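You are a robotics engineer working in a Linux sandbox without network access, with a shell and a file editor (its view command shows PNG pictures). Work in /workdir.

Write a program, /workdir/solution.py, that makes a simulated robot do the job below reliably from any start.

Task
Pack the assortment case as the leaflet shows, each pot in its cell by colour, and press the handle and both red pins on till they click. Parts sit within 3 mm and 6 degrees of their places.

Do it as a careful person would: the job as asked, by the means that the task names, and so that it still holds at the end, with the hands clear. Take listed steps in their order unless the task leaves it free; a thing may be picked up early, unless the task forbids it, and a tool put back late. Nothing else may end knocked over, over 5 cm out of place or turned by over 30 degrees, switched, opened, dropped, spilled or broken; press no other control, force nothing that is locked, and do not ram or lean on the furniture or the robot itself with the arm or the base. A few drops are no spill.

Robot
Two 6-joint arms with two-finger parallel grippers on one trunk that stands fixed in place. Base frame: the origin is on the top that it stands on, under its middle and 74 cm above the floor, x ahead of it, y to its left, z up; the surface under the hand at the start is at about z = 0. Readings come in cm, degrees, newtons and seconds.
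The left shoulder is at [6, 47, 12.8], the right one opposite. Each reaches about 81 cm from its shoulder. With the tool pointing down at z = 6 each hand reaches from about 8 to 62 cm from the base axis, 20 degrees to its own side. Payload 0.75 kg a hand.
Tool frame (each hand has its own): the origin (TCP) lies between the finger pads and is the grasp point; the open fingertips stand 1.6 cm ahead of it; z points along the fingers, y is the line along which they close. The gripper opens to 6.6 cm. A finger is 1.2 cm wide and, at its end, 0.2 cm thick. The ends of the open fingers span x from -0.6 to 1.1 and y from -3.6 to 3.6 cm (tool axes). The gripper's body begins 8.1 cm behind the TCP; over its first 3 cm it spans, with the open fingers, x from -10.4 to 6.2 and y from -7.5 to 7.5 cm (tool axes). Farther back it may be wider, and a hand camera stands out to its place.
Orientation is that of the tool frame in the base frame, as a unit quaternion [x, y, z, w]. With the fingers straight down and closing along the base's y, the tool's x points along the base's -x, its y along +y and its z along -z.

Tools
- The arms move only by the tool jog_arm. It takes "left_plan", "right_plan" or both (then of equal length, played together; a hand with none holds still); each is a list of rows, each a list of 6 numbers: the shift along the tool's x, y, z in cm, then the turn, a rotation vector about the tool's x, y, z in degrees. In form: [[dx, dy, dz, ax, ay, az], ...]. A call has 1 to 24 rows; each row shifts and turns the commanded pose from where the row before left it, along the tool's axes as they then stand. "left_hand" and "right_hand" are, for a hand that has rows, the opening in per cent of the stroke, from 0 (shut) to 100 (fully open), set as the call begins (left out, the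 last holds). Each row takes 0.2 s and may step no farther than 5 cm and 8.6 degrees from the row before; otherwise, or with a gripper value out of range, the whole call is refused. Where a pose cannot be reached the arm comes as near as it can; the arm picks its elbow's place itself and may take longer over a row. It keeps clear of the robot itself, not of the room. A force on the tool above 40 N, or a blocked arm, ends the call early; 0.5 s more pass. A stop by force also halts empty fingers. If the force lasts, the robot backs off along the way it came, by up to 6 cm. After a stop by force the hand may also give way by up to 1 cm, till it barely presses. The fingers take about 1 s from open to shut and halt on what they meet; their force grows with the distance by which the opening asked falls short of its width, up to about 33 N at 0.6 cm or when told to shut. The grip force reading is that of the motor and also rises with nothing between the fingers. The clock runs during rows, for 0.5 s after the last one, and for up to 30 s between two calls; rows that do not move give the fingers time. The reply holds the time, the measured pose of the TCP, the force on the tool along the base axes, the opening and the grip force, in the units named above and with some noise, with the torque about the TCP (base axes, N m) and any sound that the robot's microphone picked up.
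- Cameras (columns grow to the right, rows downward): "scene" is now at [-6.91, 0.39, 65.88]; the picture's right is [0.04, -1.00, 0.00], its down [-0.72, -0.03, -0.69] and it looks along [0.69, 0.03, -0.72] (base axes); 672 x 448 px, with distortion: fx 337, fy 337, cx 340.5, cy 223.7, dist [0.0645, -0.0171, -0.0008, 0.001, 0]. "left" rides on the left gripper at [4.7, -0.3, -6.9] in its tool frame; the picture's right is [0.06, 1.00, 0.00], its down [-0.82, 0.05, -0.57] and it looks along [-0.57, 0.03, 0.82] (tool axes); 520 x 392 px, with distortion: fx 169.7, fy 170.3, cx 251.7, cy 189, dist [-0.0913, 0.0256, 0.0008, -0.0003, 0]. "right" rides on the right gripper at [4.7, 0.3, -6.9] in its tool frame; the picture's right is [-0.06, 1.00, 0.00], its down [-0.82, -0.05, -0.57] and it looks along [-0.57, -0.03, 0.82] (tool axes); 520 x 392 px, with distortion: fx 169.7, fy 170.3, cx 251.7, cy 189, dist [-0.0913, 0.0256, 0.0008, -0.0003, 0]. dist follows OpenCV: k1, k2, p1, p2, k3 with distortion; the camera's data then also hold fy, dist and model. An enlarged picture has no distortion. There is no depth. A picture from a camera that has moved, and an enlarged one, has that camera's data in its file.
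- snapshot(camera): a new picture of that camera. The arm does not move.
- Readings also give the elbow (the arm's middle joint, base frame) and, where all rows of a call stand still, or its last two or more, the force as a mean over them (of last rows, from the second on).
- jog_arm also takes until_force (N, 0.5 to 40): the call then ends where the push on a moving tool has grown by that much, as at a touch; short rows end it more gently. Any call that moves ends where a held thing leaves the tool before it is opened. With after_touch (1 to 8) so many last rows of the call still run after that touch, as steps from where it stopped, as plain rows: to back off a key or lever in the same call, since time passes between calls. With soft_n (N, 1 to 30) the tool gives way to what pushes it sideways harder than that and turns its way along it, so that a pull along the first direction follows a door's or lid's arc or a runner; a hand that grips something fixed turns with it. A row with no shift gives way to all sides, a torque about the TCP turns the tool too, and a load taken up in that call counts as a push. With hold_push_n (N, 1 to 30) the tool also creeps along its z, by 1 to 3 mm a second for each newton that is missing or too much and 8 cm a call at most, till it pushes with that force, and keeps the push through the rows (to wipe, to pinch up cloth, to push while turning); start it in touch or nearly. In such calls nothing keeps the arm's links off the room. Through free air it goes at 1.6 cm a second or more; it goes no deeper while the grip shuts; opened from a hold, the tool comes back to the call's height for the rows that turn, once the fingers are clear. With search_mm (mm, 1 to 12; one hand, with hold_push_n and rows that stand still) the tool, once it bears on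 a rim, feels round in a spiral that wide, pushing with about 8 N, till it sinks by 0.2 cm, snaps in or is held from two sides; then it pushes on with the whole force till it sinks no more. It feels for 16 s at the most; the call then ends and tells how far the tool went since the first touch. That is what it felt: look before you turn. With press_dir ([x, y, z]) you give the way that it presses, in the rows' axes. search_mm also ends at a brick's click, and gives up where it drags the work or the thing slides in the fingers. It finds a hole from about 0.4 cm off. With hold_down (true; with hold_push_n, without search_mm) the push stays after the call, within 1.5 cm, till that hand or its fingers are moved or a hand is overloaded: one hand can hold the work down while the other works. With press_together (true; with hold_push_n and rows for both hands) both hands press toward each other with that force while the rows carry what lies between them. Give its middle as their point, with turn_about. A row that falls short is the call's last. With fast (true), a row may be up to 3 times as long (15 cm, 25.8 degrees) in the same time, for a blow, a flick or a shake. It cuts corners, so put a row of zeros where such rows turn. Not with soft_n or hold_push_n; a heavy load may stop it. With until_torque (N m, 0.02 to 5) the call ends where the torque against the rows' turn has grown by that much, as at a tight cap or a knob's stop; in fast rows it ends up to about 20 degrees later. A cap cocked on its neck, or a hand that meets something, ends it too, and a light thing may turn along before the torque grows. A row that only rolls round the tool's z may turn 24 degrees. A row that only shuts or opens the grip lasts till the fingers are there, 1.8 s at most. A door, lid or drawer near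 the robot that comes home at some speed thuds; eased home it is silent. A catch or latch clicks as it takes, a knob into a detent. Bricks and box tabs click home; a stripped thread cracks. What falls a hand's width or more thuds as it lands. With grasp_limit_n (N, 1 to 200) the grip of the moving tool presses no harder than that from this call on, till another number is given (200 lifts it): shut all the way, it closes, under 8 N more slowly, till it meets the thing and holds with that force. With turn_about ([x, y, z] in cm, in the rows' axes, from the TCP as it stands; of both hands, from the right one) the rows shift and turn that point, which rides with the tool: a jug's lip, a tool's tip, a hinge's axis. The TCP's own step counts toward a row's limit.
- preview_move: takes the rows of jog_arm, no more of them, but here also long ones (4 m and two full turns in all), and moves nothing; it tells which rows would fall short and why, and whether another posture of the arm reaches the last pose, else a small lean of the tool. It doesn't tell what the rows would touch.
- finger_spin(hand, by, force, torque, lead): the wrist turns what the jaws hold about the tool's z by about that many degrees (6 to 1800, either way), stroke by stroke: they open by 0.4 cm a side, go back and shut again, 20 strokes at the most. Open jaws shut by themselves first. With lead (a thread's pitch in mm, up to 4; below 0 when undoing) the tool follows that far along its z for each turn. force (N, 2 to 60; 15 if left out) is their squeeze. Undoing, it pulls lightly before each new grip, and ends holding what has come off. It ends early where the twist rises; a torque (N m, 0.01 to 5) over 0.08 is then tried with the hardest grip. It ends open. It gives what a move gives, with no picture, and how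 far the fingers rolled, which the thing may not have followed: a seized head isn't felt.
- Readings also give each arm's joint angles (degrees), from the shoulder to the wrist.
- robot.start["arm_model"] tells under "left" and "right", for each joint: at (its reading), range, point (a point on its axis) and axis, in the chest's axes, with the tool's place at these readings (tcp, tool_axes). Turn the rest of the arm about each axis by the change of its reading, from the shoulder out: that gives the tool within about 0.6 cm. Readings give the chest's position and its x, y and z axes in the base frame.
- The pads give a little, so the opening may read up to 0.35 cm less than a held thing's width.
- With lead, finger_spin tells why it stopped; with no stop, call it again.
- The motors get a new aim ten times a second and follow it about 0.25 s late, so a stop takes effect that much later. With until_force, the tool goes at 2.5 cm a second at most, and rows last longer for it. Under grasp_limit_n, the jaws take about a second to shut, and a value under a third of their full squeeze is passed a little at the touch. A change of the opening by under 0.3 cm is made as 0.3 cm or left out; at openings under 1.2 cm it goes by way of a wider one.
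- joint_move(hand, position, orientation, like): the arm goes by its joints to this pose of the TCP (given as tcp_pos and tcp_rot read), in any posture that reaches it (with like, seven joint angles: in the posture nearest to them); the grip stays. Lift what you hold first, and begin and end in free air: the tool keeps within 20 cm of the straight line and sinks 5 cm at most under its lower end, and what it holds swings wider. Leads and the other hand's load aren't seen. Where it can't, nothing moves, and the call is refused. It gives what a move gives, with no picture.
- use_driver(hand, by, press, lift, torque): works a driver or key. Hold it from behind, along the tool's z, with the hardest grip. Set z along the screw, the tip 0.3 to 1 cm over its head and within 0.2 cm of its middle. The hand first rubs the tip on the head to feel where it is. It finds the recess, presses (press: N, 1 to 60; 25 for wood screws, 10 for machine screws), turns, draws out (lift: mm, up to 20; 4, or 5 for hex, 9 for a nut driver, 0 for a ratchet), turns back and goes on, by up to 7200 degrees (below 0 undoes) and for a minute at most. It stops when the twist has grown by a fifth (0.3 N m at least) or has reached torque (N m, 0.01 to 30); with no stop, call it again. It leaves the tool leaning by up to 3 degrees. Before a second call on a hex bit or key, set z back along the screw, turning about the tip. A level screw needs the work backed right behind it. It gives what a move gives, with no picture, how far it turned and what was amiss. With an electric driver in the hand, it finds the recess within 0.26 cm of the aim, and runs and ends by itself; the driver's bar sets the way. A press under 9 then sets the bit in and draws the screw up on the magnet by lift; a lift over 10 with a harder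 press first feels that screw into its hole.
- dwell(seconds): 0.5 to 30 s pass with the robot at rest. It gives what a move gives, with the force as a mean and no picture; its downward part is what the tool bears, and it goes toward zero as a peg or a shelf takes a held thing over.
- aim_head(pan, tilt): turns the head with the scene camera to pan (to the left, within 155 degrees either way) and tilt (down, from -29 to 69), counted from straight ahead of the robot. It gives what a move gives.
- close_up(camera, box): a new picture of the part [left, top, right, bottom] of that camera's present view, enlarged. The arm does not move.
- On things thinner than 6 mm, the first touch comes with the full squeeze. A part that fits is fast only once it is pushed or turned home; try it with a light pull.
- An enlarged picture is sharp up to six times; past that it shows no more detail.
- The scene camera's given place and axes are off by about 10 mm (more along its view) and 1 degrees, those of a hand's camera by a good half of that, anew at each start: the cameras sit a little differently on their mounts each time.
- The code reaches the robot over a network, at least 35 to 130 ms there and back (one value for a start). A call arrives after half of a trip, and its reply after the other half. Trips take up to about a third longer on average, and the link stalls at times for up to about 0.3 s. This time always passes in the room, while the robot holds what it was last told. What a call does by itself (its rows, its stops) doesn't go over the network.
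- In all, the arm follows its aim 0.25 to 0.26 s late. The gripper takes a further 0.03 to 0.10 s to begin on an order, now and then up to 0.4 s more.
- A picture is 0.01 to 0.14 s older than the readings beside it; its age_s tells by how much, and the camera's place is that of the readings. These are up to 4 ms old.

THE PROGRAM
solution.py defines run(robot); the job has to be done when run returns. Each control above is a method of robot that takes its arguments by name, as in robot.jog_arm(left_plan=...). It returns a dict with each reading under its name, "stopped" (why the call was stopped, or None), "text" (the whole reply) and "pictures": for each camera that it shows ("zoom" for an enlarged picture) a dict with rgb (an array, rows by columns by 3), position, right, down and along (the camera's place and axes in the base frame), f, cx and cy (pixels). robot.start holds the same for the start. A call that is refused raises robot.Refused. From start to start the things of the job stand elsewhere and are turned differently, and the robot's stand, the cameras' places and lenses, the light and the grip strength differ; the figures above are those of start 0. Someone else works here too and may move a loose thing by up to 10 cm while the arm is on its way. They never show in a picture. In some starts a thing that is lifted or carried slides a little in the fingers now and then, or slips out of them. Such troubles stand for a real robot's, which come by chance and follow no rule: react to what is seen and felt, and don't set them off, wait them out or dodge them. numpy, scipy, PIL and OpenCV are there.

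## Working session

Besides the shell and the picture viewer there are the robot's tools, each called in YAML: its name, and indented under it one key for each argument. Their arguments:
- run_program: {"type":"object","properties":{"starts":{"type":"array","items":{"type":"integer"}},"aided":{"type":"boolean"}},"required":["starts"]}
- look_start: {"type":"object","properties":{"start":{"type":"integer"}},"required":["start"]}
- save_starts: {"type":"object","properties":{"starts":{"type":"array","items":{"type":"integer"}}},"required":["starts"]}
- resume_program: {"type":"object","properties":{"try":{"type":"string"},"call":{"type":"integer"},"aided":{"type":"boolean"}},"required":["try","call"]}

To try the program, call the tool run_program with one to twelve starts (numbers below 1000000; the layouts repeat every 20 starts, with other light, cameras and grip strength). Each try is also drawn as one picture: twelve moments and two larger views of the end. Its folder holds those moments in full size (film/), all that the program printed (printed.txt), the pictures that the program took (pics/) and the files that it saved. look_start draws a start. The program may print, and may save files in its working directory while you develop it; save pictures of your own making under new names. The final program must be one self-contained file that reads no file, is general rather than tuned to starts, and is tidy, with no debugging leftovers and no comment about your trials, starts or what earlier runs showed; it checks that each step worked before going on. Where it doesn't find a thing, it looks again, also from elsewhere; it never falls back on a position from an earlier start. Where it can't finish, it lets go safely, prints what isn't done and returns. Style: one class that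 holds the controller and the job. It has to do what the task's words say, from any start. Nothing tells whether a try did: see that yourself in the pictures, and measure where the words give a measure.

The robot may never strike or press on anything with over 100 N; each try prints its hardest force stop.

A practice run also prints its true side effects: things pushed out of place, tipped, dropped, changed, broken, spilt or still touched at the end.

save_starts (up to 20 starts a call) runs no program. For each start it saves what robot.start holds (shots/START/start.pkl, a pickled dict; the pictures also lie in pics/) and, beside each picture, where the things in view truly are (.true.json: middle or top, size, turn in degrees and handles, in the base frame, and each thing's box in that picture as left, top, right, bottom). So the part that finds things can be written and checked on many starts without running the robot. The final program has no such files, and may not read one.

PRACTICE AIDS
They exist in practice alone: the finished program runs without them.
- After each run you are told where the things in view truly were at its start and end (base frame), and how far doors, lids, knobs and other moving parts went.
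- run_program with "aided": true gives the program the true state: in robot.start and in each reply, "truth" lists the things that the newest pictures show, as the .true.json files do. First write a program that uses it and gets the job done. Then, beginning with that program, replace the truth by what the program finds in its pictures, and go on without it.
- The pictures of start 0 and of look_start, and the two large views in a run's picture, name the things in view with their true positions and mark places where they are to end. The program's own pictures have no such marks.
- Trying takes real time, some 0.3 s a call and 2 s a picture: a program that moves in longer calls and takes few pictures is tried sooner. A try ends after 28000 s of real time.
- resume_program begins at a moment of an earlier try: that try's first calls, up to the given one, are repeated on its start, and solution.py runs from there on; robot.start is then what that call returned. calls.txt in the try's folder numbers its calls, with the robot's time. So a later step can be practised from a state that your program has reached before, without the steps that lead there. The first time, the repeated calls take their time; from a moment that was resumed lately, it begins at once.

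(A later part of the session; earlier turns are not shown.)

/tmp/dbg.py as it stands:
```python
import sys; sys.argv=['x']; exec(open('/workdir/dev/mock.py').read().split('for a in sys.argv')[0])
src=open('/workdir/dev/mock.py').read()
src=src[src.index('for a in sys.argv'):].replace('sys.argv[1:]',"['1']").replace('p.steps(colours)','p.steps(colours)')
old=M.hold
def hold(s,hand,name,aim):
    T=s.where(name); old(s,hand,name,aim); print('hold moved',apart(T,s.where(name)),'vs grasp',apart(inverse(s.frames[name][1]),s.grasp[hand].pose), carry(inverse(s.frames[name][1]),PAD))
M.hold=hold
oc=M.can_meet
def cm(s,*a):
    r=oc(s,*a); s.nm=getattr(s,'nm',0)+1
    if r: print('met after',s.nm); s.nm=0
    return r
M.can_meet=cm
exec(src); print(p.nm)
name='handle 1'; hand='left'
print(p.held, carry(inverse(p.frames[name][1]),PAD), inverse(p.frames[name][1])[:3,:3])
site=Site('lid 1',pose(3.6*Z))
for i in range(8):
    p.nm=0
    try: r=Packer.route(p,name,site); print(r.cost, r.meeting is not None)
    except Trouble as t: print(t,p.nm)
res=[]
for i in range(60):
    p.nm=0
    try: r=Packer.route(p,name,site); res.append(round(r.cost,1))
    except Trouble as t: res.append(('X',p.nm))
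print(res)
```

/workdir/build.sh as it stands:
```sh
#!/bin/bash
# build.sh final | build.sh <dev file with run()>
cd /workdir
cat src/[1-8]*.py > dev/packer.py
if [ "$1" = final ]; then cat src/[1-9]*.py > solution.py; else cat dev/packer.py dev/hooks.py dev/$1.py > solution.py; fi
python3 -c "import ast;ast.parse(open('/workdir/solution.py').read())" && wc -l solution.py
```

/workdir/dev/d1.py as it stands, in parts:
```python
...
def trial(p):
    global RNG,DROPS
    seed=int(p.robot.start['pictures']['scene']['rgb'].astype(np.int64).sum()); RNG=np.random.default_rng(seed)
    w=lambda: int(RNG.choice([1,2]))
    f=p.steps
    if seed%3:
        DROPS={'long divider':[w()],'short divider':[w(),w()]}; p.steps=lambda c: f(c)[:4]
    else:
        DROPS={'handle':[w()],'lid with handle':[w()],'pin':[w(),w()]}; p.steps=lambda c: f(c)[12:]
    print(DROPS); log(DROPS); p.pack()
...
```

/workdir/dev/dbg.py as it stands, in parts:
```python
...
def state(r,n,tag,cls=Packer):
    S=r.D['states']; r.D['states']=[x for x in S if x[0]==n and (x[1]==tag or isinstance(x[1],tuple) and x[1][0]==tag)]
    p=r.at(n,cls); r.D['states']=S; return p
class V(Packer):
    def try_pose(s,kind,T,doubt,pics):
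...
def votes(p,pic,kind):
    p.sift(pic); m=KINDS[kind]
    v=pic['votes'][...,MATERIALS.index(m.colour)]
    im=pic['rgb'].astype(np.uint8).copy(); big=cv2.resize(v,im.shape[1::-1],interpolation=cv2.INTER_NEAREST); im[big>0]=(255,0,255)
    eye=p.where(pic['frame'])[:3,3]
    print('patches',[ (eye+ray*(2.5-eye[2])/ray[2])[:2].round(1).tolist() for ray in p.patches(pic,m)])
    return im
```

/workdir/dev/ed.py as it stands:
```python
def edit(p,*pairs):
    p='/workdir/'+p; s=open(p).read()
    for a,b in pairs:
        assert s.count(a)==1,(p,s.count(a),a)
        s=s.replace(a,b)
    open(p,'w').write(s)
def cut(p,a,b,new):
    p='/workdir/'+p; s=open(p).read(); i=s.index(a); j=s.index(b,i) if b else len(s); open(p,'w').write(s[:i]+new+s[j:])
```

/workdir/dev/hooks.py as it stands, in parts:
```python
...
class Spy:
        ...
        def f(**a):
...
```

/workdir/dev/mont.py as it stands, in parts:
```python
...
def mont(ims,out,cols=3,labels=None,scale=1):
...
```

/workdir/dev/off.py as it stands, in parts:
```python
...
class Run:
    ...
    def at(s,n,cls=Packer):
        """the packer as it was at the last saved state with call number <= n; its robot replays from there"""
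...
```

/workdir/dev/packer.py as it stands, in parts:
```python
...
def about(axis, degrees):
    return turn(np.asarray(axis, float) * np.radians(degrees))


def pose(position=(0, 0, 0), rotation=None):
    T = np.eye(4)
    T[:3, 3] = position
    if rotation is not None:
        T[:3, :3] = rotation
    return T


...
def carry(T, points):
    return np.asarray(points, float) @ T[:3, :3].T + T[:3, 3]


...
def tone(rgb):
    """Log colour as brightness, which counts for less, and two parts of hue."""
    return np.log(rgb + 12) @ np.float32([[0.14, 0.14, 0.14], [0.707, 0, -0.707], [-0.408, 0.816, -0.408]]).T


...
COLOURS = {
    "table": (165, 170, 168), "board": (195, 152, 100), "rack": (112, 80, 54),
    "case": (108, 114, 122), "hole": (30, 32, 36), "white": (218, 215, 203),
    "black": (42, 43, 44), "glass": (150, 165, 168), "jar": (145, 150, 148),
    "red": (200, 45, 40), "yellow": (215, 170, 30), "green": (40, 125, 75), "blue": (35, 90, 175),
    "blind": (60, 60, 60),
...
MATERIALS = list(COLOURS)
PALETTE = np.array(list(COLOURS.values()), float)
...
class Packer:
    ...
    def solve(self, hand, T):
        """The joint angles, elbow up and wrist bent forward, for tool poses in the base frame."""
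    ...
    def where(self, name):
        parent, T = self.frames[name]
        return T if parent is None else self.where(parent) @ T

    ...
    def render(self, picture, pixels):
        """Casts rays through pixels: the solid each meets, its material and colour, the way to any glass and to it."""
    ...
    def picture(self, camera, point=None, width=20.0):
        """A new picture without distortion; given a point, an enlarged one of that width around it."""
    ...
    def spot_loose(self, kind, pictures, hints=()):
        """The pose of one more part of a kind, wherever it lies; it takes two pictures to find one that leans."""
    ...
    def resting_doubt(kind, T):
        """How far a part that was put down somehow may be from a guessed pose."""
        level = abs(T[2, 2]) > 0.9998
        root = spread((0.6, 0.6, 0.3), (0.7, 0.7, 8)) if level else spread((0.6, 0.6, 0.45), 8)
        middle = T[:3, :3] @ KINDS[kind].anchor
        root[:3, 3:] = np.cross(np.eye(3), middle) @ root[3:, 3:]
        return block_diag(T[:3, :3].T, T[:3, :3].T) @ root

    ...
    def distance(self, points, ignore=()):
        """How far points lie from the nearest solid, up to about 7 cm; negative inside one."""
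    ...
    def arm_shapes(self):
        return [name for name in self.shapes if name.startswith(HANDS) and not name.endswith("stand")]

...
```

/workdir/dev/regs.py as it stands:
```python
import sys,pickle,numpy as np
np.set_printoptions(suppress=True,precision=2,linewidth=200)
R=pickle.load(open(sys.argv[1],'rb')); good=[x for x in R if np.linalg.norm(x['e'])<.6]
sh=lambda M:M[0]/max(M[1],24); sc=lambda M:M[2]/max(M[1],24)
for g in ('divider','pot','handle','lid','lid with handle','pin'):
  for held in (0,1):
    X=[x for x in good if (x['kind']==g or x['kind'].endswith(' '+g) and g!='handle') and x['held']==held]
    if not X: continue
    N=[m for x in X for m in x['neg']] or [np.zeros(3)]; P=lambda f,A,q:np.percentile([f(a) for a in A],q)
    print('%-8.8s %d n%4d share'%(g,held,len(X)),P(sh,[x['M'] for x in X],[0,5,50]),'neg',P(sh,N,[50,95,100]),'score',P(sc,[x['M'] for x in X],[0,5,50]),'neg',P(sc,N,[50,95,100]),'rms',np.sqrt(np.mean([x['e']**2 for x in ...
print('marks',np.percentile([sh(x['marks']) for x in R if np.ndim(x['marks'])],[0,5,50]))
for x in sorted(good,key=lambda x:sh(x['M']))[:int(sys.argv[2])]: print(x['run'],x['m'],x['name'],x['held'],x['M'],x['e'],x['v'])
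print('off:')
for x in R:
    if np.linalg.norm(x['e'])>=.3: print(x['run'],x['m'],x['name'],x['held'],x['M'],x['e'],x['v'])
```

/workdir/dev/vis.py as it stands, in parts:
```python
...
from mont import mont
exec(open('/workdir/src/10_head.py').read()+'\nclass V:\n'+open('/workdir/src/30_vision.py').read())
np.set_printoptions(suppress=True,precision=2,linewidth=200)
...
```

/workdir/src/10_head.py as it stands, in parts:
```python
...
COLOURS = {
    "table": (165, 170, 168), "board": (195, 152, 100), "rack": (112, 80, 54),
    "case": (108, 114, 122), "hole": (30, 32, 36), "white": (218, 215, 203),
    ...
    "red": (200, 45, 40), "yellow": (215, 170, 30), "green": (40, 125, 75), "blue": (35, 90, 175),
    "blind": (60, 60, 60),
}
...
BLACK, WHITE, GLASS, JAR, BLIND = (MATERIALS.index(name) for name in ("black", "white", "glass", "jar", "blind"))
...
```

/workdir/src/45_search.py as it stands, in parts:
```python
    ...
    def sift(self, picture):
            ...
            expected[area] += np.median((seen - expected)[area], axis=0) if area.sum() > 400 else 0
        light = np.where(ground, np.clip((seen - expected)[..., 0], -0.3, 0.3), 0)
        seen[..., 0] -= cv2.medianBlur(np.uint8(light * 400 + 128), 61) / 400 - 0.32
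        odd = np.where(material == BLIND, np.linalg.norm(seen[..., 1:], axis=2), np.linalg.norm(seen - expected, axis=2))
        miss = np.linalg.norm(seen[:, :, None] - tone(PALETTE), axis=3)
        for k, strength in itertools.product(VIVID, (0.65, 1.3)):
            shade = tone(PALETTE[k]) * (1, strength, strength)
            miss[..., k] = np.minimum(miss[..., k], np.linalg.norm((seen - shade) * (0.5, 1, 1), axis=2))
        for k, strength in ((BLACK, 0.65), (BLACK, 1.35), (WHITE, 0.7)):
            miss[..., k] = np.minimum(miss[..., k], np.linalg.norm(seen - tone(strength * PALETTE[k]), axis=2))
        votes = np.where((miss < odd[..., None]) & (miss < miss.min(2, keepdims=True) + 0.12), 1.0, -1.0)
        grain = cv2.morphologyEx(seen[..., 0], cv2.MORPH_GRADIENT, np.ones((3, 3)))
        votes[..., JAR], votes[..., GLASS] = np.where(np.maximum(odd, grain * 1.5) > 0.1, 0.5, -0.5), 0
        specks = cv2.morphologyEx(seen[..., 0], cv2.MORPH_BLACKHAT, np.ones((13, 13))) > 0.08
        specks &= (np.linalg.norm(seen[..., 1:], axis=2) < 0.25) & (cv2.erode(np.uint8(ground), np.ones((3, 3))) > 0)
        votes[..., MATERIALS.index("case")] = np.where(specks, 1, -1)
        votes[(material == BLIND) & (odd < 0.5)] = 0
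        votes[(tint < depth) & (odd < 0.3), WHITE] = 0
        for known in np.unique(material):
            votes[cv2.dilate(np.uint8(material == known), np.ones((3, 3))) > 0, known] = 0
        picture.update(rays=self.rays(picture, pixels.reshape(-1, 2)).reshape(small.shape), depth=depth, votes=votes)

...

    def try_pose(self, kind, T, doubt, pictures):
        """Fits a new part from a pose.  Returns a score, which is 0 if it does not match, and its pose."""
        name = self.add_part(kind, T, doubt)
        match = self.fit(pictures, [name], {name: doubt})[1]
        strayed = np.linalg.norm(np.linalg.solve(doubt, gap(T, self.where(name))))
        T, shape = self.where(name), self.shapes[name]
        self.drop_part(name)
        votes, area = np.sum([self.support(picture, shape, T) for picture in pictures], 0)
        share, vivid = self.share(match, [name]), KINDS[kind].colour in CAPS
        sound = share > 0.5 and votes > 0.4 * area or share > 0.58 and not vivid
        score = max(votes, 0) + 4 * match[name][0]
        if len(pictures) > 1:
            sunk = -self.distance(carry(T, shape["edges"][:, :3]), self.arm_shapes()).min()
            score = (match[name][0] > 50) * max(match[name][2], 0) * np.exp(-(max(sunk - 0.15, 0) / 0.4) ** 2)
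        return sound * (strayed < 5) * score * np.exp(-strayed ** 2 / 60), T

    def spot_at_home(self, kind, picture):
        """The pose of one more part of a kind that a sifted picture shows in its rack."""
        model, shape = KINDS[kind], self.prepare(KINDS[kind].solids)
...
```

```bash
cut -c1-200 /tmp/s1.txt
```

```text
mono right 98 wrong 5 missed 8 absent 0
   missed 014_start10 59 handle [(array([-7.7, 18.9,  1.6]), 119)]
   wrong 014_start4 15 handle 76.2 [-12.24 -43.64   1.78] (array([28.  , 39.  , 10.35]), array([577., 716.]))
   wrong 015_start106 293 green pot 2.9 [  8.46 -11.09   4.7 ] (array([31.  , 36.  , 19.34]), array([1102.,  459.]))
   missed 015_start106 630 lid [(array([11.8,  2.9,  3.2]), 0)]
   missed 015_start118 15 handle [(array([-8.9, 25.4,  1.3]), 74)]
   wrong 018_start143 82 long divider 2.7 [15.69 20.44  2.13] (array([ 89.  , 175.  ,  16.67]), array([1962., 2828.]))
   missed 018_start143 84 long divider [(array([14.1, 19.3,  4. ]), 11)]
   wrong 018_start145 87 long divider 4.8 [ 3.4  -0.28  2.22] (array([ 80.  , 148.  ,   9.68]), array([4136., 4790.]))
   wrong 018_start148 151 short divider 60.5 [ 17.49 -42.44  11.58] (array([18.  , 21.  ,  8.51]), array([154., 372.]))
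   missed 018_start148 152 short divider [(array([ 6. , 16.2,  2.1]), 0)]
   missed 018_start150 190 lid with handle [(array([7.5, 1.6, 4.7]), 17)]
   missed 018_start150 191 lid with handle [(array([7.5, 1.6, 4.7]), 17)]
   missed 018_start150 286 pin [(array([-20.8,  33.1,   0.7]), 92)]
stereo right 103 wrong 5 missed 2 absent 13
   missed 018_start141 198 lid with handle [(array([13. ,  0. ,  3.2]), 0)]
   wrong 018_start143 93 long divider 0.9 [14.7  19.58  3.35] (array([206.  , 272.  , 150.71]), array([3177., 3738.]))
   missed 018_start148 158 short divider [(array([ 6. , 16.2,  2.1]), 0)]
   wrong 018_start148 162 short divider 18.9 [ 5.22 -2.61  3.71] (array([84.  , 98.  , 34.74]), array([-52., 412.]))
   wrong 018_start148 186 short divider 16.4 [ 5.57 -0.13  3.23] (array([81.  , 90.  , 41.03]), array([-182.,  492.]))
   wrong 018_start148 213 short divider 12.4 [5.19 3.95 3.59] (array([108.  , 115.  ,  53.51]), array([230., 284.]))
   wrong 018_start148 253 short divider 11.8 [3.61 4.74 1.12] (array([ 54.  , 104.  ,  12.58]), array([ 958., 1214.]))
home wrong [] of 351

real	10m2.712s
user	17m15.071s
sys	0m14.778s
```

```bash
cd /workdir && cat > /tmp/s.py <<'EOF'
import sys; sys.path.insert(0,'/workdir/dev')
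from dbg import *
ims=[]
r=Run('018_start148'); kind='short divider'
p=state(r,151,'gather',V); pics=[r.pic(p,k) for k in (149,150,151)]
for pic in pics:
    ims.append(votes(p,pic,kind)); T=p.spot_loose(kind,[pic]); print(None if T is None else T[:3,3])
p=state(r,158,'spot',V); pics=[r.pic(p,k) for k in (157,158)]
for pic in pics: ims.append(votes(p,pic,kind))
p.verbose=0; p.tried=[]; print(p.spot_loose(kind,pics)); print([carry(T,1.2*Z).round().tolist() for s,T in p.tried])
p.verbose=1; T=pose((6,16.2,.9),about(Z,89)); p.try_pose(kind,T,p.resting_doubt(kind,T),pics)
r=Run('018_start141'); kind='lid with handle'
p=state(r,198,'spot',V); pics=[r.pic(p,k) for k in (197,198)]
for pic in pics: ims.append(votes(p,pic,kind))
p.verbose=0; p.tried=[]; print(p.spot_loose(kind,pics)); print([carry(T,1.2*Z).round().tolist() for s,T in p.tried])
p.verbose=1; T=pose((13,0,.9)); p.try_pose(kind,T,p.resting_doubt(kind,T),pics)
mont(ims,'/tmp/a.png',3,scale=.8)
EOF
python3 -W ignore /tmp/s.py | cut -c1-600 | sed 's/np.float64//g; s/np.int64//g; s/\.0,/,/g'
```

```text
patches [[-8, -47.7], [6.3, -38.5], [-8.7, -21.7], [17.1, -57.0], [26.7, -47.8], [26.5, -15.7], [-1.5, -42.7], [27.6, -15.6], [-8.7, -3.1], [-5.5, -1.3]]
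   try [ 16.68 -41.68  12.  ] -> [ 15.96 -42.45  12.08] tilt 100 match [12. 26. 22.] votes [((163.0), (533))] score 0
   try [ 16.68 -41.68  12.  ] -> [ 15.9  -42.52  11.98] tilt 80 match [11. 11. 29.] votes [((173.0), (545))] score 0
   try [ 16.68 -41.68  12.  ] -> [ 16.89 -42.22  12.15] tilt 0 match [15. 18.  8.] votes [((156.0), (357))] score 201
   try [ 16.68 -41.68  12.  ] -> [ 17.48 -42.27  12.29] tilt 0 match [17. 18.  9.] votes [((137.0), (310))] score 182
   try [ 27.82 -15.86   1.2 ] -> [ 28.27 -14.77   1.31] tilt 1 match [20. 26. 23.] votes [((0.0), (2))] score 70
   try [ 16.68 -41.68  12.  ] -> [ 16.47 -42.4   12.09] tilt 0 match [16. 17.  9.] votes [((132.0), (361))] score 181
   try [ 27.82 -15.86   1.2 ] -> [ 28.31 -14.78   1.32] tilt 1 match [19. 25. 22.] votes [((0.0), (1))] score 67
   try [ 16.68 -41.68  12.  ] -> [ 16.95 -42.38  12.22] tilt 0 match [16. 18.  9.] votes [((133.0), (343))] score 180
   try [ 30.11 -15.94   0.15] -> [ 30.71 -13.94   0.3 ] tilt 93 match [31. 43. 10.] votes [((0.0), (0))] score 97
   try [ 18.19 -42.6   10.57] -> [ 17.15 -43.54  10.26] tilt 75 match [0. 0. 4.] votes [((169.0), (494))] score 0
[ 17.2  -42.41  10.65]
patches [[5.7, 16.1], [19.5, 18.9], [-8.7, 24.3], [-5.5, 0.2], [27.5, 29.6]]
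   try [ 5.95 16.23  2.1 ] -> [ 6.17 16.3   1.92] tilt 1 match [50. 76. 32.] votes [((254.0), (320))] score 439
   try [ 5.95 16.23  2.1 ] -> [ 6.17 16.29  1.94] tilt 1 match [48. 76. 31.] votes [((252.0), (322))] score 432
   try [28.84 30.37  1.2 ] -> [29.16 29.81  1.2 ] tilt 1 match [13. 21.  6.] votes [((3.0), (3))] score 53
   try [28.84 30.37  1.2 ] -> [29.16 29.8   1.2 ] tilt 1 match [14. 20.  7.] votes [((3.0), (3))] score 56
[ 6.04 16.24  0.9 ]
patches [[5.8, 16.3], [-5.5, -0.1], [26.2, -15.6], [-8.7, 0.5], [18.7, 18.0], [19.1, 19.1], [28.5, -15.7]]
   try [20.87 19.    0.15] -> [20.73 19.05  0.1 ] tilt 88 match [49. 83. 11.] votes [((500.0), (500))] score 694
   try [20.87 19.    0.15] -> [20.8  19.08  0.12] tilt 89 match [ 31.  78. -13.] votes [((497.0), (505))] score 0
   try [19.9  18.56  1.2 ] -> [19.73 17.57  1.17] tilt 0 match [42. 81.  7.] votes [((516.0), (516))] score 651
   try [19.9  18.56  1.2 ] -> [19.77 18.02  1.14] tilt 0 match [45. 83.  8.] votes [((515.0), (515))] score 684
   try [20.35 19.71  1.2 ] -> [21.75 19.65  1.41] tilt 0 match [14. 38. -7.] votes [((139.0), (431))] score 0
   try [20.35 19.71  1.2 ] -> [21.41 20.16  1.44] tilt 0 match [ 12.  45. -11.] votes [((172.0), (452))] score 0
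   try [20.77 19.91  0.75] -> [21.77 20.48  1.18] tilt 60 match [15. 55.  6.] votes [((-30.0), (217))] score 0
   try [ 27.53 -15.78   1.2 ] -> [ 27.54 -15.87   1.2 ] tilt 0 match [  2.  25. -14.] votes [((45.0), (89))] score 0
   try [ 27.53 -15.78   1.2 ] -> [ 27.62 -15.83   1.23] tilt 0 match [  2.  25. -14.] votes [((53.0), (83))] score 0
   try [20.76 19.91  0.76] -> [21.46 20.19  1.24] tilt 120 match [19. 65.  7.] votes [((-14.0), (225))] score 0
[21.85 19.04  0.15]
patches [[36.2, 4.5], [0.4, 10.5], [6.1, 15.5], [2.5, 2.3]]
patches [[0.5, 11.6], [2.3, 4.0], [6.2, 16.4], [-3.2, 3.9]]
None
[[3, 5, 1.0], [4, 5, 1.0], [1, 5, 4.0], [2, 4, 4.0], [1, 5, 4.0], [3, 5, 2.0], [3, 5, 2.0], [3, 5, 1.0], [3, 5, 1.0], [1, 4, 5.0], [0, 4, 6.0], [2, 4, 3.0], [3, 5, 2.0], [1, 5, 2.0], [4, 5, 1.0], [1, 5, 4.0], [3, 4, 3.0], [1, 4, 4.0], [1, 4, 4.0], [1, 3, 4.0], [3, 3, 3.0], [2, 4, 5.0], [1, 5, 4.0], [1, 4, 4.0], [3, 6, 1.0], [1, 3, 3.0], [0, 3, 4.0], [2, 4, 3.0], [-0, 4, 4.0], [-0, 4, 4.0], [3, 3, 3.0], [0, 4, 4.0], [2, 3, 3.0], [2, 4, 3.0], [1, 3, 5.0], [-
   try [ 6.  16.2  2.1] -> [ 6.04 16.19  2.14] tilt 1 match [ 82. 181.  44.] votes [((-545.0), (799)), ((-542.0), (980))] score 0
patches [[17.1, -4.8], [17.2, -33.5], [1, 3.0], [10.1, -30.4], [1, 2.8]]
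patches [[1, -8.3], [0.7, -8.4], [2.3, 6.3]]
None
[[-1, 10, 6.0], [-3, 9, 7.0], [-3, 7, 4.0], [-1, 10, 6.0], [6, 3, 7.0], [0, 2, 5.0], [1, 8, 6.0], [-4, 7, 4.0], [-2, 8, 6.0], [-4, 6, 5.0], [4, 7, 6.0], [1, 11, 6.0], [3, 1, 7.0], [1, 7, 6.0], [1, 2, 6.0], [-2, 7, 3.0], [-4, 8, 6.0], [4, 2, 7.0], [1, 2, 6.0], [-1, 8, 6.0], [1, 3, 4.0], [4, 2, 7.0], [1, 7, 7.0], [-1, 6, 5.0], [-1, 4, 3.0], [4, 2, 6.0], [1, 2, 6.0], [4, 5, 6.0], [3, 2, 5.0], [1, 9, 5.0], [1, 7, 6.0], [1, 2, 6.0], [-4, 6, 4.0], [3, 5, 3.0], [-4.0
   try [13.  0.  7.] -> [13.05 -0.01  7.07] tilt 0 match [385. 437. 196.] votes [((-531.0), (1391)), ((-1263.0), (2533))] score 194
```

View /tmp/a.png

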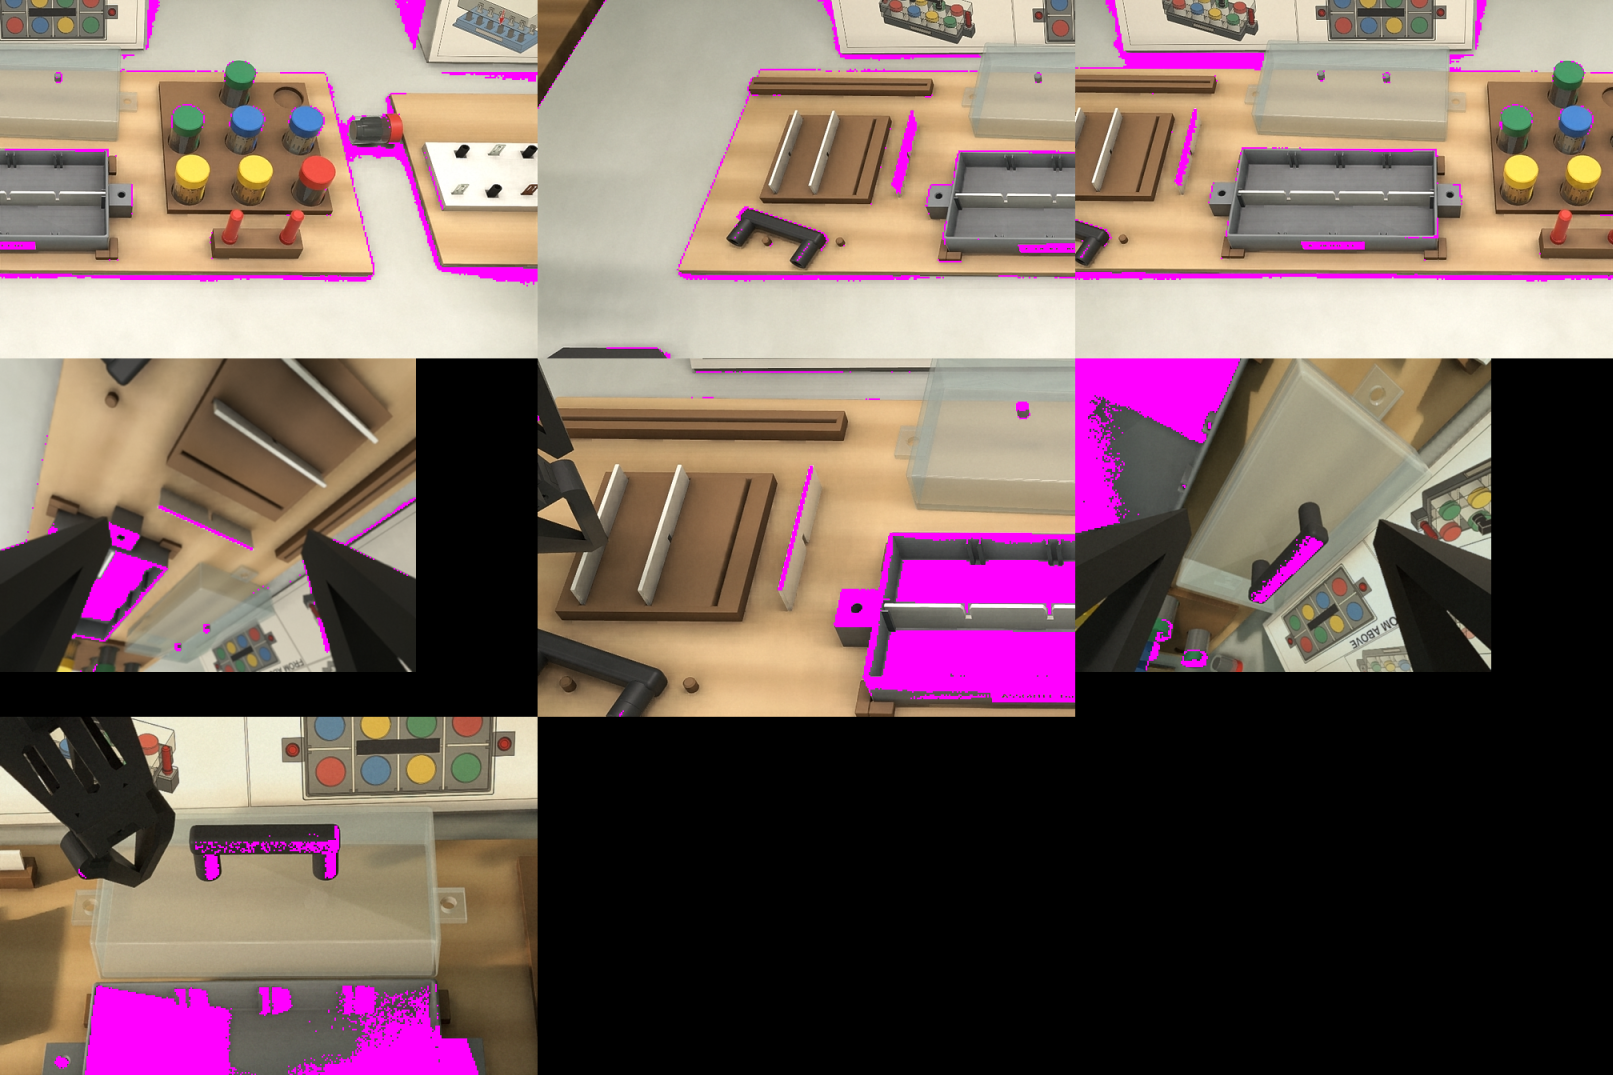

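```bash
cd /workdir && for d in runs/00[89]* runs/01[0-6]*; do n=$(grep -c "=====.*call" $d/log.txt); t=$(grep "TROUBLE\|SHOW" $d/log.txt | grep TROUBLE | sed 's/.*TROUBLE //' | tr '\n' ';' | cut -c1-230); echo "$(basename $d) [$n] $t"; done; cat > /tmp/s.py <<'EOF'
import sys; sys.path.insert(0,'/workdir/dev')
from dbg import *
import os
for d in sorted(glob.glob('/workdir/runs/01[58]*')):
    r=Run(os.path.basename(d)); m=[x[0] for x in r.D['states'] if x[1]=='gather'][0]; p=state(r,m,'gather'); pic=r.pic(p,m)
    small=cv2.resize(pic['rgb'],None,fx=.5,fy=.5,interpolation=cv2.INTER_AREA); px=np.dstack(np.indices(small.shape[:2])[::-1])*2+.5
    _,mat,col,_,_=p.render(pic,px.reshape(-1,2)); D=tone(small).reshape(-1,3)-tone(col)
    print(os.path.basename(d),*[f"{k} {np.median(D[mat==MATERIALS.index(k)],0)}" for k in('table','board','case','rack')])
EOF
python3 -W ignore /tmp/s.py
```

```text
008_start1 [0] 
008_start14 [0] 
008_start2 [0] 
008_start3 [0] 
008_start5 [0] 
008_start7 [0] 
008_start8 [0] 
008_start9 [0] 
009_start0 [1] the handle 1 does not click;the handle 1 is not where it should be;the handle 1 is not where it should be;the handle 1 is not where it should be;the handle 1 is not where it should be;no handle can be found;no handle can be found;
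009_start1 [1] the handle 1 is not where it should be;no handle can be found;no handle can be found;the handle 1 is not where it should be;the handle 1 is out of reach;the handle 1 is out of reach;the handle 1 is out of reach;the handle 1 is out
009_start2 [1] the handle 1 does not click;the handle 1 does not click;the handle 1 does not click;the lid 1 is not where it should be;the handle 1 is not where it should be;the handle 1 is not where it should be;no handle can be found;no handle
009_start9 [1] the handle 1 does not click;the handle 1 does not click;the handle 1 does not go down;the handle 1 is out of reach;the handle 1 is out of reach;the handle 1 is out of reach;the handle 1 is out of reach;the handle 1 is out of reach
010_start0 [10] the blue pot 1 is not where it should be;the blue pot 1 is not where it should be;the green pot 1 does not go down;the arm met something on its way;
010_start1 [8] the blue pot 1 is not where it should be;the blue pot 1 stands askew in its cell;the blue pot 1 stands askew in its cell;the blue pot 1 stands askew in its cell;
010_start7 [5] the short divider 1 does not enter its slots;the short divider 1 does not enter its slots;the short divider 1 does not enter its slots;the short divider 1 does not enter its slots;
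010_start8 [9] the blue pot 1 is not where it should be;the yellow pot 1 stands askew in its cell;the yellow pot 1 is not where it should be;the yellow pot 1 is not where it should be;
011_start0 [13] the blue pot 1 stands askew in its cell;the yellow pot 1 is not where it should be;the green pot 1 is not where it should be;the blue pot 2 is not where it should be;
011_start1 [9] the arm met something on its way;the yellow pot 1 is not where it should be;the yellow pot 1 is not where it should be;the yellow pot 1 is not where it should be;
011_start7 [9] the blue pot 1 is not where it should be;the yellow pot 1 is not where it should be;the yellow pot 1 is out of reach;the yellow pot 1 is out of reach;
011_start8 [9] the short divider 2 does not enter its slots;the short divider 2 does not enter its slots;the yellow pot 1 is not where it should be;the yellow pot 1 stands askew in its cell;
012_start0 [4] 
012_start1 [5] no grasp serves for the pin 1;
012_start2 [4] 
012_start8 [4] 
013_start1 [13] the short divider 2 does not go down;the right hand does not see the short divider 2;the fingers missed the short divider 2;the fingers missed the short divider 2;the arm met something on its way;the arm met something on its way;t
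013_start2 [17] the green pot 2 is not where it should be;
013_start7 [16] 
013_start9 [17] the lid 1 is not where it should be;
014_start1 [16] 
014_start10 [16] 
014_start12 [16] 
014_start15 [32] the handle 1 has slipped out;no grasp serves for the handle 1;no grasp serves for the handle 1;no grasp serves for the handle 1;no grasp serves for the handle 1;no grasp serves for the handle 1;no grasp serves for the handle 1;no 
014_start3 [17] the handle 1 is not where it should be;
014_start4 [17] the short divider 1 does not enter its slots;
014_start5 [16] 
014_start8 [17] the long divider 1 sits askew;
015_start100 [17] the long divider 1 does not go down;
015_start106 [20] the green pot 1 has slipped out;the lid 1 is not where it should be;there is no clear way for the arm;the lid does not go down;
015_start107 [16] 
015_start109 [19] the fingers do not get round the handle 1;the fingers do not get round the handle 1;the fingers do not get round the handle 1;the arm met something on its way;the arm met something on its way;the arm met something on its way;the a
015_start111 [16] 
015_start113 [17] the handle 1 has shifted in the fingers;
015_start114 [19] the yellow pot 1 has slipped out;the yellow pot 1 has slipped out;the green pot 1 has slipped out;
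015_start116 [19] the yellow pot 1 has slipped out;the red pot 2 sits askew;
015_start117 [16] 
015_start118 [16] 
015_start119 [20] the yellow pot 1 sits askew;the green pot 1 has slipped out;the blue pot 1 sits askew;
015_start15 [16] 
016_start9 [0] 
015_start100 table [0.05 0.17 0.01] board [ 0.01 -0.01 -0.02] case [0.03 0.19 0.01] rack [0.03 0.06 0.01]
015_start106 table [-0.06  0.12  0.05] board [-0.09 -0.05  0.02] case [-0.09  0.14  0.05] rack [-0.07 -0.01  0.05]
015_start107 table [-0.02  0.13  0.01] board [-0.08 -0.04 -0.02] case [-0.06  0.14  0.01] rack [-0.07 -0.02  0.01]
015_start109 table [0.   0.1  0.01] board [-0.02 -0.08 -0.02] case [-0.01  0.11  0.01] rack [ 0.   -0.04  0.01]
015_start111 table [-0.    0.08 -0.  ] board [-0.03 -0.1  -0.03] case [-0.02  0.09 -0.  ] rack [-0.01 -0.06 -0.  ]
015_start113 table [-0.01  0.07  0.02] board [ 0.01 -0.1  -0.  ] case [0.04 0.11 0.03] rack [ 0.01 -0.08  0.02]
015_start114 table [-0.02  0.05 -0.  ] board [-0.05 -0.12 -0.03] case [-0.04  0.07  0.  ] rack [-0.03 -0.08  0.  ]
015_start116 table [-0.02  0.07  0.02] board [ 0.   -0.1  -0.01] case [0.02 0.09 0.02] rack [-0.01 -0.06  0.02]
015_start117 table [0.01 0.02 0.02] board [-0.04 -0.16 -0.01] case [-0.01  0.04  0.02] rack [-0.02 -0.1   0.02]
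015_start118 table [0.04 0.13 0.02] board [-0.   -0.04 -0.01] case [0.01 0.15 0.02] rack [0.01 0.01 0.02]
015_start119 table [0.04 0.09 0.02] board [ 0.   -0.08 -0.01] case [0.02 0.1  0.02] rack [ 0.03 -0.04  0.02]
015_start15 table [-0.02  0.04  0.  ] board [-0.05 -0.13 -0.02] case [-0.04  0.05  0.  ] rack [-0.03 -0.08  0.  ]
018_start140 table [0.04 0.06 0.01] board [-0.   -0.12 -0.02] case [0.02 0.07 0.01] rack [ 0.01 -0.07  0.01]
018_start141 table [-0.11  0.14  0.04] board [-0.06 -0.03  0.01] case [-0.15  0.12  0.04] rack [-0.11 -0.01  0.04]
018_start143 table [0.01 0.04 0.  ] board [-0.01 -0.14 -0.02] case [-0.    0.05  0.01] rack [ 0.01 -0.09  0.  ]
018_start145 table [-0.11  0.03  0.02] board [-0.08 -0.12 -0.02] case [-0.07  0.11  0.02] rack [-0.1  -0.08  0.02]
018_start148 table [0.12 0.07 0.  ] board [ 0.07 -0.12 -0.02] case [0.1  0.09 0.01] rack [ 0.1  -0.05  0.01]
018_start150 table [0.04 0.06 0.01] board [ 0.01 -0.12 -0.01] case [0.03 0.07 0.02] rack [ 0.03 -0.07  0.01]
```

```bash
cd /workdir && cat > /tmp/s.py <<'EOF'
import sys; sys.path.insert(0,'/workdir/dev')
from dbg import *
import os
res={}
for d in sorted(glob.glob('/workdir/runs/01[58]*')):
    r=Run(os.path.basename(d)); m=[x[0] for x in r.D['states'] if x[1]=='gather'][0]; m2=[x[0] for x in r.D['states'] if x[0]>m+1][0]; p=r.at(m2)
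    for k in (m-2,m-1,m):
        pic=r.pic(p,k); px=np.dstack(np.indices((448,672))[::-1])
        _,mat,col,tint,dep=p.render(pic,px.reshape(-1,2).astype(float)); S=tone(pic['rgb']).reshape(-1,3); D=S-tone(col); mat=np.where(tint<dep,-1,mat).reshape(448,672)
        ref=np.median(D[(mat==0).ravel()],0)
        for j,name in enumerate(MATERIALS):
            a=cv2.erode(np.uint8(mat==j),np.ones((3,3))).ravel()>0; top=a&(np.abs(col-PALETTE[j]).max(1)<3)
            if top.sum()>30: res.setdefault(name,[]).append(np.median(D[top],0)-ref)
            if (a&~top).sum()>30: res.setdefault(name+' side',[]).append(np.median(D[a&~top],0)-ref)
        res.setdefault('cast',[]).append(ref)
M=np.float32([[0.14, 0.14, 0.14], [0.707, 0, -0.707], [-0.408, 0.816, -0.408]]); cast=np.median(res['cast'],0)*(0,1,1)
for k,v in res.items():
    print(k,len(v),np.median(v,0),np.std(v,0),COLOURS.get(k),(np.exp(np.linalg.solve(M,tone(np.array(COLOURS[k],float))+np.median(v,0)+cast))-12).round() if k in COLOURS else '')
EOF
python3 -W ignore /tmp/s.py
```

```text
table 54 [ 0. -0.  0.] [0. 0. 0.] (165, 170, 168) [174. 172. 158.]
board 54 [-0.03 -0.16 -0.02] [0.03 0.01 0.  ] (195, 152, 100) [171. 140. 100.]
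board side 54 [ 0.   -0.17 -0.02] [0.06 0.04 0.01] None 
rack 54 [-0.01 -0.13 -0.  ] [0.04 0.02 0.  ] (112, 80, 54) [103.  78.  54.]
rack side 54 [0.02 0.   0.02] [0.08 0.03 0.01] None 
case 54 [-0.01  0.01  0.  ] [0.05 0.02 0.  ] (108, 114, 122) [112. 112. 110.]
case side 54 [0.03 0.   0.01] [0.07 0.03 0.01] None 
jar 14 [-0.32 -0.01  0.01] [0.07 0.01 0.01] (145, 150, 148) [64. 65. 59.]
jar side 36 [-0.15  0.14  0.  ] [0.1  0.06 0.01] None 
red 36 [ 0.05 -0.27  0.16] [0.02 0.04 0.01] (200, 45, 40) [182.  62.  51.]
red side 36 [ 0.13 -0.16  0.15] [0.08 0.04 0.02] None 
yellow 36 [ 0.07 -0.37 -0.16] [0.02 0.09 0.03] (215, 170, 30) [220. 179.  53.]
yellow side 36 [ 0.11 -0.15 -0.07] [0.09 0.05 0.02] None 
green 36 [ 0.04  0.09 -0.18] [0.03 0.01 0.01] (40, 125, 75) [ 57. 120.  79.]
green side 36 [ 0.04  0.13 -0.15] [0.08 0.05 0.03] None 
blue 36 [ 0.06  0.26 -0.04] [0.03 0.02 0.01] (35, 90, 175) [ 59. 104. 162.]
blue side 36 [ 0.08  0.21 -0.05] [0.08 0.06 0.02] None 
blind 54 [ 0.34 -0.    0.02] [0.05 0.12 0.01] (60, 60, 60) [156. 154. 139.]
blind side 54 [0.44 0.02 0.01] [0.05 0.01 0.  ] None 
cast 54 [-0.    0.08  0.01] [0.05 0.04 0.01] None 
white 36 [ 0.02 -0.05 -0.01] [0.04 0.02 0.01] (218, 215, 203) [232. 225. 207.]
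white side 36 [-0.09  0.04  0.  ] [0.04 0.02 0.  ] None 
black 43 [ 0.09 -0.01  0.  ] [0.11 0.02 0.01] (42, 43, 44) [58. 57. 54.]
black side 43 [0.09 0.02 0.02] [0.2  0.09 0.01] None 
hole 18 [-0.14  0.    0.02] [0.05 0.03 0.01] (30, 32, 36) [19. 20. 20.]
```

```bash
cd /workdir && time python3 -W ignore dev/reg.py /tmp/r0.pkl 015_start106 015_start114 018_start141 018_start148 && python3 dev/regs.py /tmp/r0.pkl 4 | cut -c1-200 | head -40
```

```text
divider  0 n  33 share [0.56 0.69 0.99] neg [0.04 0.98 0.98] score [0.34 0.35 0.51] neg [-0.34  0.39  0.59] rms [0.03 0.07 0.01] 1.1
divider  1 n  29 share [0.63 0.71 0.87] neg [0.1  0.75 0.81] score [0.14 0.26 0.39] neg [-0.31  0.26  0.45] rms [0.06 0.04 0.05] 0.9
pot      0 n  72 share [0.69 0.8  0.95] neg [0.05 0.26 0.51] score [0.19 0.33 0.53] neg [-0.26 -0.12  0.06] rms [0.03 0.03 0.04] 0.7
pot      1 n  65 share [0.67 0.76 0.96] neg [0.04 0.16 0.27] score [0.08 0.26 0.49] neg [-0.23 -0.13  0.04] rms [0.03 0.04 0.06] 0.7
handle   0 n   8 share [0.74 0.74 0.77] neg [0.06 0.29 0.32] score [0.21 0.22 0.28] neg [-0.21 -0.1  -0.07] rms [0.05 0.06 0.05] 2.3
handle   1 n  23 share [0.59 0.72 0.85] neg [0.06 0.48 0.56] score [0.1  0.18 0.33] neg [-0.22  0.06  0.11] rms [0.08 0.07 0.09] 1.7
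lid      0 n   9 share [0.53 0.57 0.81] neg [0.08 0.27 0.28] score [0.16 0.16 0.45] neg [-0.31 -0.17 -0.16] rms [0.05 0.03 0.08] 0.4
lid with 0 n   8 share [0.78 0.8  0.86] neg [0.18 0.47 0.47] score [0.41 0.43 0.51] neg [-0.23  0.09  0.1 ] rms [0.06 0.02 0.05] 0.5
lid with 1 n  13 share [0.84 0.85 0.92] neg [0.15 0.37 0.39] score [0.49 0.5  0.54] neg [-0.23 -0.07 -0.01] rms [0.07 0.03 0.05] 0.4
pin      0 n  28 share [0.75 0.76 0.97] neg [0.02 0.39 0.6 ] score [0.22 0.26 0.51] neg [-0.3  -0.01  0.03] rms [0.03 0.03 0.06] 0.8
pin      1 n  20 share [0.71 0.78 0.94] neg [0.06 0.19 0.57] score [0.27 0.27 0.46] neg [-0.27 -0.16  0.07] rms [0.04 0.04 0.05] 1.0
marks [0.51 0.6  0.77]
018_start141 143 lid 1 False [146.   278.    44.69] [ 0.05  0.01 -0.07] True
018_start148 115 long divider 1 False [195.   349.   177.27] [ 0.06 -0.03  0.  ] True
018_start141 115 handle 1 True [ 61.   103.    10.54] [-0.17  0.12  0.25] True
018_start148 90 long divider 1 True [154.   246.    58.17] [ 0.06 -0.05 -0.01] True
off:
015_start106 607 lid 1 False [   7.    270.   -109.72] [ 0.76 -2.88 -0.05] False
015_start106 610 lid 1 False [ 26.   234.   -86.56] [ 1.   -2.82 -0.05] False
018_start141 115 handle 1 True [ 61.   103.    10.54] [-0.17  0.12  0.25] True
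018_start148 192 short divider 1 False [ 0.   34.   -9.56] [ 11.51 -10.81   4.42] False
real	1m14.901s
user	2m19.562s
sys	0m0.879s
```

```bash
cd /workdir && cp -r src /tmp/src_before_palette && cat > /tmp/e.py <<'EOF'
import sys; sys.path.insert(0,'/workdir/dev')
from ed import *
cut('src/10_head.py','    "table": (165','    "blind": (60','''    "table": (174, 172, 158), "board": (178, 145, 104), "rack": (103, 78, 54),
    "case": (112, 112, 110), "hole": (26, 27, 27), "white": (228, 221, 204),
    "black": (48, 47, 44), "glass": (159, 167, 158), "jar": (153, 152, 139),
    "red": (188, 57, 48), "yellow": (218, 176, 45), "green": (52, 121, 78), "blue": (54, 101, 165),
''')
edit('src/45_search.py',
("""        for k, strength in ((BLACK, 0.65), (BLACK, 1.35), (WHITE, 0.7)):
            miss[..., k] = np.minimum(miss[..., k], np.linalg.norm(seen - tone(strength * PALETTE[k]), axis=2))
""","""        for strength in (0.6, 1.25):
            miss[..., BLACK] = np.minimum(miss[..., BLACK], np.linalg.norm(seen - tone(strength * PALETTE[BLACK]), axis=2))
"""),
("""        votes[(tint < depth) & (odd < 0.3), WHITE] = 0
        for known in np.unique(material):
            votes[cv2.dilate(np.uint8(material == known), np.ones((3, 3))) > 0, known] = 0
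""","""        votes[(tint < depth) & (odd < 0.3) | (votes[..., WHITE] < 0) & (odd > 0.12), WHITE] = 0
        for known in np.unique(material):
            size = 3 + 2 * int(picture["f"] / 130) * (known == BLACK)
            votes[cv2.dilate(np.uint8(material == known), np.ones((size, size))) > 0, known] = 0
"""),
("""    def try_pose(self, kind, T, doubt, pictures):
        \"\"\"Fits a new part from a pose.  Returns a score, which is 0 if it does not match, and its pose.\"\"\"
""","""    def try_pose(self, kind, T, doubt, pictures):
        \"\"\"Fits a new part from a pose.  Returns a score, which is 0 if it does not match, and its pose.\"\"\"
"""),
("""        sound = share > 0.5 and votes > 0.4 * area or share > 0.58 and not vivid
        score = max(votes, 0) + 4 * match[name][0]
        if len(pictures) > 1:
            sunk = -self.distance(carry(T, shape["edges"][:, :3]), self.arm_shapes()).min()
            score = (match[name][0] > 50) * max(match[name][2], 0) * np.exp(-(max(sunk - 0.15, 0) / 0.4) ** 2)
        return sound * (strayed < 5) * score * np.exp(-strayed ** 2 / 60), T
""","""        sound = share > 0.5 and votes > 0.4 * area or share > 0.58 and not vivid
        score = max(votes, 0) + 4 * match[name][0]
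        if len(pictures) > 1:
            sunk = -self.distance(carry(T, shape["edges"][:, :3]), self.arm_shapes()).min()
            score = max(match[name][2] - 20, 0) * np.exp(-(max(sunk - 0.15, 0) / 0.4) ** 2)
        elif not vivid:
            sound &= match[name][2] > 20
        return sound * (strayed < 5) * score * np.exp(-strayed ** 2 / 60), T
"""))
EOF
python3 /tmp/e.py; ./build.sh e3;  python3 -W ignore dev/reg.py /tmp/r1.pkl 015_start106 015_start114 018_start141 018_start148 && python3 dev/regs.py /tmp/r1.pkl 4 | cut -c1-200 | head -40; python3 - <<'EOF'
import pickle,numpy as np
R=pickle.load(open('/tmp/s1.pkl','rb'))
for g in('divider','handle','lid'):
    X=[x for x in R if not x['loose'] and g in x['kind'] and x['info'] is not None]
    M=np.array([np.r_[x['info'][0],x['info'][1]] for x in X]); f=lambda v:np.percentile(v,[0,10,50]).round(2)
    print('home',g,len(X),'found',f(M[:,0]),'share',f(M[:,0]/np.maximum(M[:,1],24)),'score',f(M[:,2]),'votes/area',f(M[:,3]/np.maximum(M[:,4],1)))
EOF
```

```text
2105 solution.py
divider  0 n  33 share [0.57 0.71 0.99] neg [0.05 0.98 0.98] score [0.36 0.37 0.51] neg [-0.33  0.41  0.63] rms [0.03 0.07 0.01] 1.1
divider  1 n  29 share [0.62 0.72 0.88] neg [0.1  0.76 0.83] score [0.16 0.26 0.4 ] neg [-0.3   0.26  0.46] rms [0.06 0.04 0.05] 0.9
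pot      0 n  72 share [0.71 0.81 0.95] neg [0.05 0.27 0.51] score [0.2  0.34 0.54] neg [-0.26 -0.11  0.06] rms [0.03 0.03 0.04] 0.7
pot      1 n  65 share [0.67 0.77 0.96] neg [0.05 0.19 0.27] score [0.1  0.27 0.49] neg [-0.23 -0.12  0.04] rms [0.03 0.04 0.06] 0.7
handle   0 n   8 share [0.71 0.72 0.77] neg [0.09 0.29 0.32] score [0.23 0.23 0.3 ] neg [-0.2  -0.1  -0.07] rms [0.05 0.06 0.05] 2.3
handle   1 n  23 share [0.6  0.72 0.86] neg [0.07 0.49 0.59] score [0.11 0.19 0.35] neg [-0.21  0.07  0.12] rms [0.08 0.07 0.09] 1.7
lid      0 n   9 share [0.68 0.7  0.89] neg [0.11 0.26 0.28] score [0.26 0.27 0.52] neg [-0.28 -0.14 -0.13] rms [0.05 0.03 0.08] 0.4
lid with 0 n   8 share [0.79 0.81 0.87] neg [0.34 0.49 0.5 ] score [0.46 0.47 0.54] neg [-0.14  0.12  0.15] rms [0.07 0.02 0.04] 0.5
lid with 1 n  13 share [0.86 0.87 0.94] neg [0.18 0.4  0.41] score [0.51 0.52 0.56] neg [-0.22 -0.01  0.01] rms [0.06 0.03 0.05] 0.4
pin      0 n  28 share [0.74 0.76 0.98] neg [0.03 0.45 0.76] score [0.26 0.26 0.51] neg [-0.28  0.03  0.3 ] rms [0.03 0.03 0.05] 0.8
pin      1 n  20 share [0.7  0.76 0.95] neg [0.05 0.2  0.57] score [0.26 0.29 0.46] neg [-0.27 -0.16  0.07] rms [0.04 0.04 0.05] 1.0
marks [0.55 0.65 0.82]
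018_start148 115 long divider 1 False [198.   349.   179.18] [ 0.07 -0.03  0.01] True
018_start141 115 handle 1 True [ 64.   106.    11.86] [-0.16  0.12  0.24] True
018_start148 90 long divider 1 True [153.   246.    55.54] [ 0.06 -0.05 -0.  ] True
015_start114 87 long divider 1 False [239.   361.   196.06] [ 0.05 -0.04 -0.01] True
off:
015_start106 607 lid 1 False [ 26.   285.   -94.79] [ 0.45 -2.97 -0.06] False
015_start106 610 lid 1 False [ 26.   235.   -80.59] [ 1.   -2.81 -0.05] False
018_start141 115 handle 1 True [ 64.   106.    11.86] [-0.16  0.12  0.24] True
018_start148 164 short divider 1 False [  0.    31.   -14.09] [ 11.2  -11.95   3.9 ] False
018_start148 168 short divider 1 False [  0.    47.   -15.52] [ 11.18 -11.97   3.9 ] False
018_start148 192 short divider 1 False [  0.    55.   -21.46] [ 11.77 -11.04   4.33] False
home divider 109 found [33. 35. 37.] share [0.81 0.88 0.95] score [39.55 42.8  46.48] votes/area [0.41 0.63 0.93]
home handle 2 found [89.  89.1 89.5] share [0.9 0.9 0.9] score [69.7  70.02 71.31] votes/area [0.76 0.77 0.78]
home lid 24 found [48. 49. 57.] share [0.58 0.6  0.71] score [20.18 26.09 36.16] votes/area [0.   0.16 0.59]
```

```bash
cd /workdir && sed -i 's/sound &= match\[name\]\[2\] > 20/sound \&= match[name][2] > 15/' src/45_search.py && ./build.sh e3 && (time python3 -W ignore dev/sreg.py /tmp/s2.pkl 014 015 016 017 018) > /tmp/s2.txt 2>&1; cut -c1-200 /tmp/s2.txt
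```

```text
2105 solution.py
mono right 103 wrong 2 missed 6 absent 0
   wrong 015_start106 293 green pot 3.1 [  8.34 -11.08   4.83] (array([31.  , 35.  , 20.27]), array([1134.,  465.]))
   missed 015_start106 630 lid [(array([11.8,  2.9,  3.2]), 0)]
   missed 015_start118 15 handle [(array([-8.9, 25.4,  1.3]), 74)]
   wrong 018_start143 84 long divider 1.5 [15.06 20.12  3.13] (array([ 80.  , 105.  ,  57.03]), array([72., 90.]))
   missed 018_start148 151 short divider [(array([ 6. , 16.2,  2.1]), 0)]
   missed 018_start148 152 short divider [(array([ 6. , 16.2,  2.1]), 0)]
   missed 018_start150 190 lid with handle [(array([7.5, 1.6, 4.7]), 17)]
   missed 018_start150 286 pin [(array([-20.8,  33.1,   0.7]), 92)]
stereo right 106 wrong 3 missed 0 absent 14
   wrong 018_start148 162 short divider 1.9 [ 7.86 16.74  1.98] (array([72.  , 95.  , 30.33]), array([ 70., 295.]))
   wrong 018_start148 213 short divider 1.5 [ 7.19 16.25  3.04] (array([ 83.  , 101.  ,  40.27]), array([-248.,  687.]))
   wrong 018_start148 253 short divider 20.4 [-6.26 -0.07  3.46] (array([70.  , 87.  , 30.08]), array([102., 218.]))
home wrong [] of 351

real	9m21.682s
user	16m21.418s
sys	0m14.608s
```

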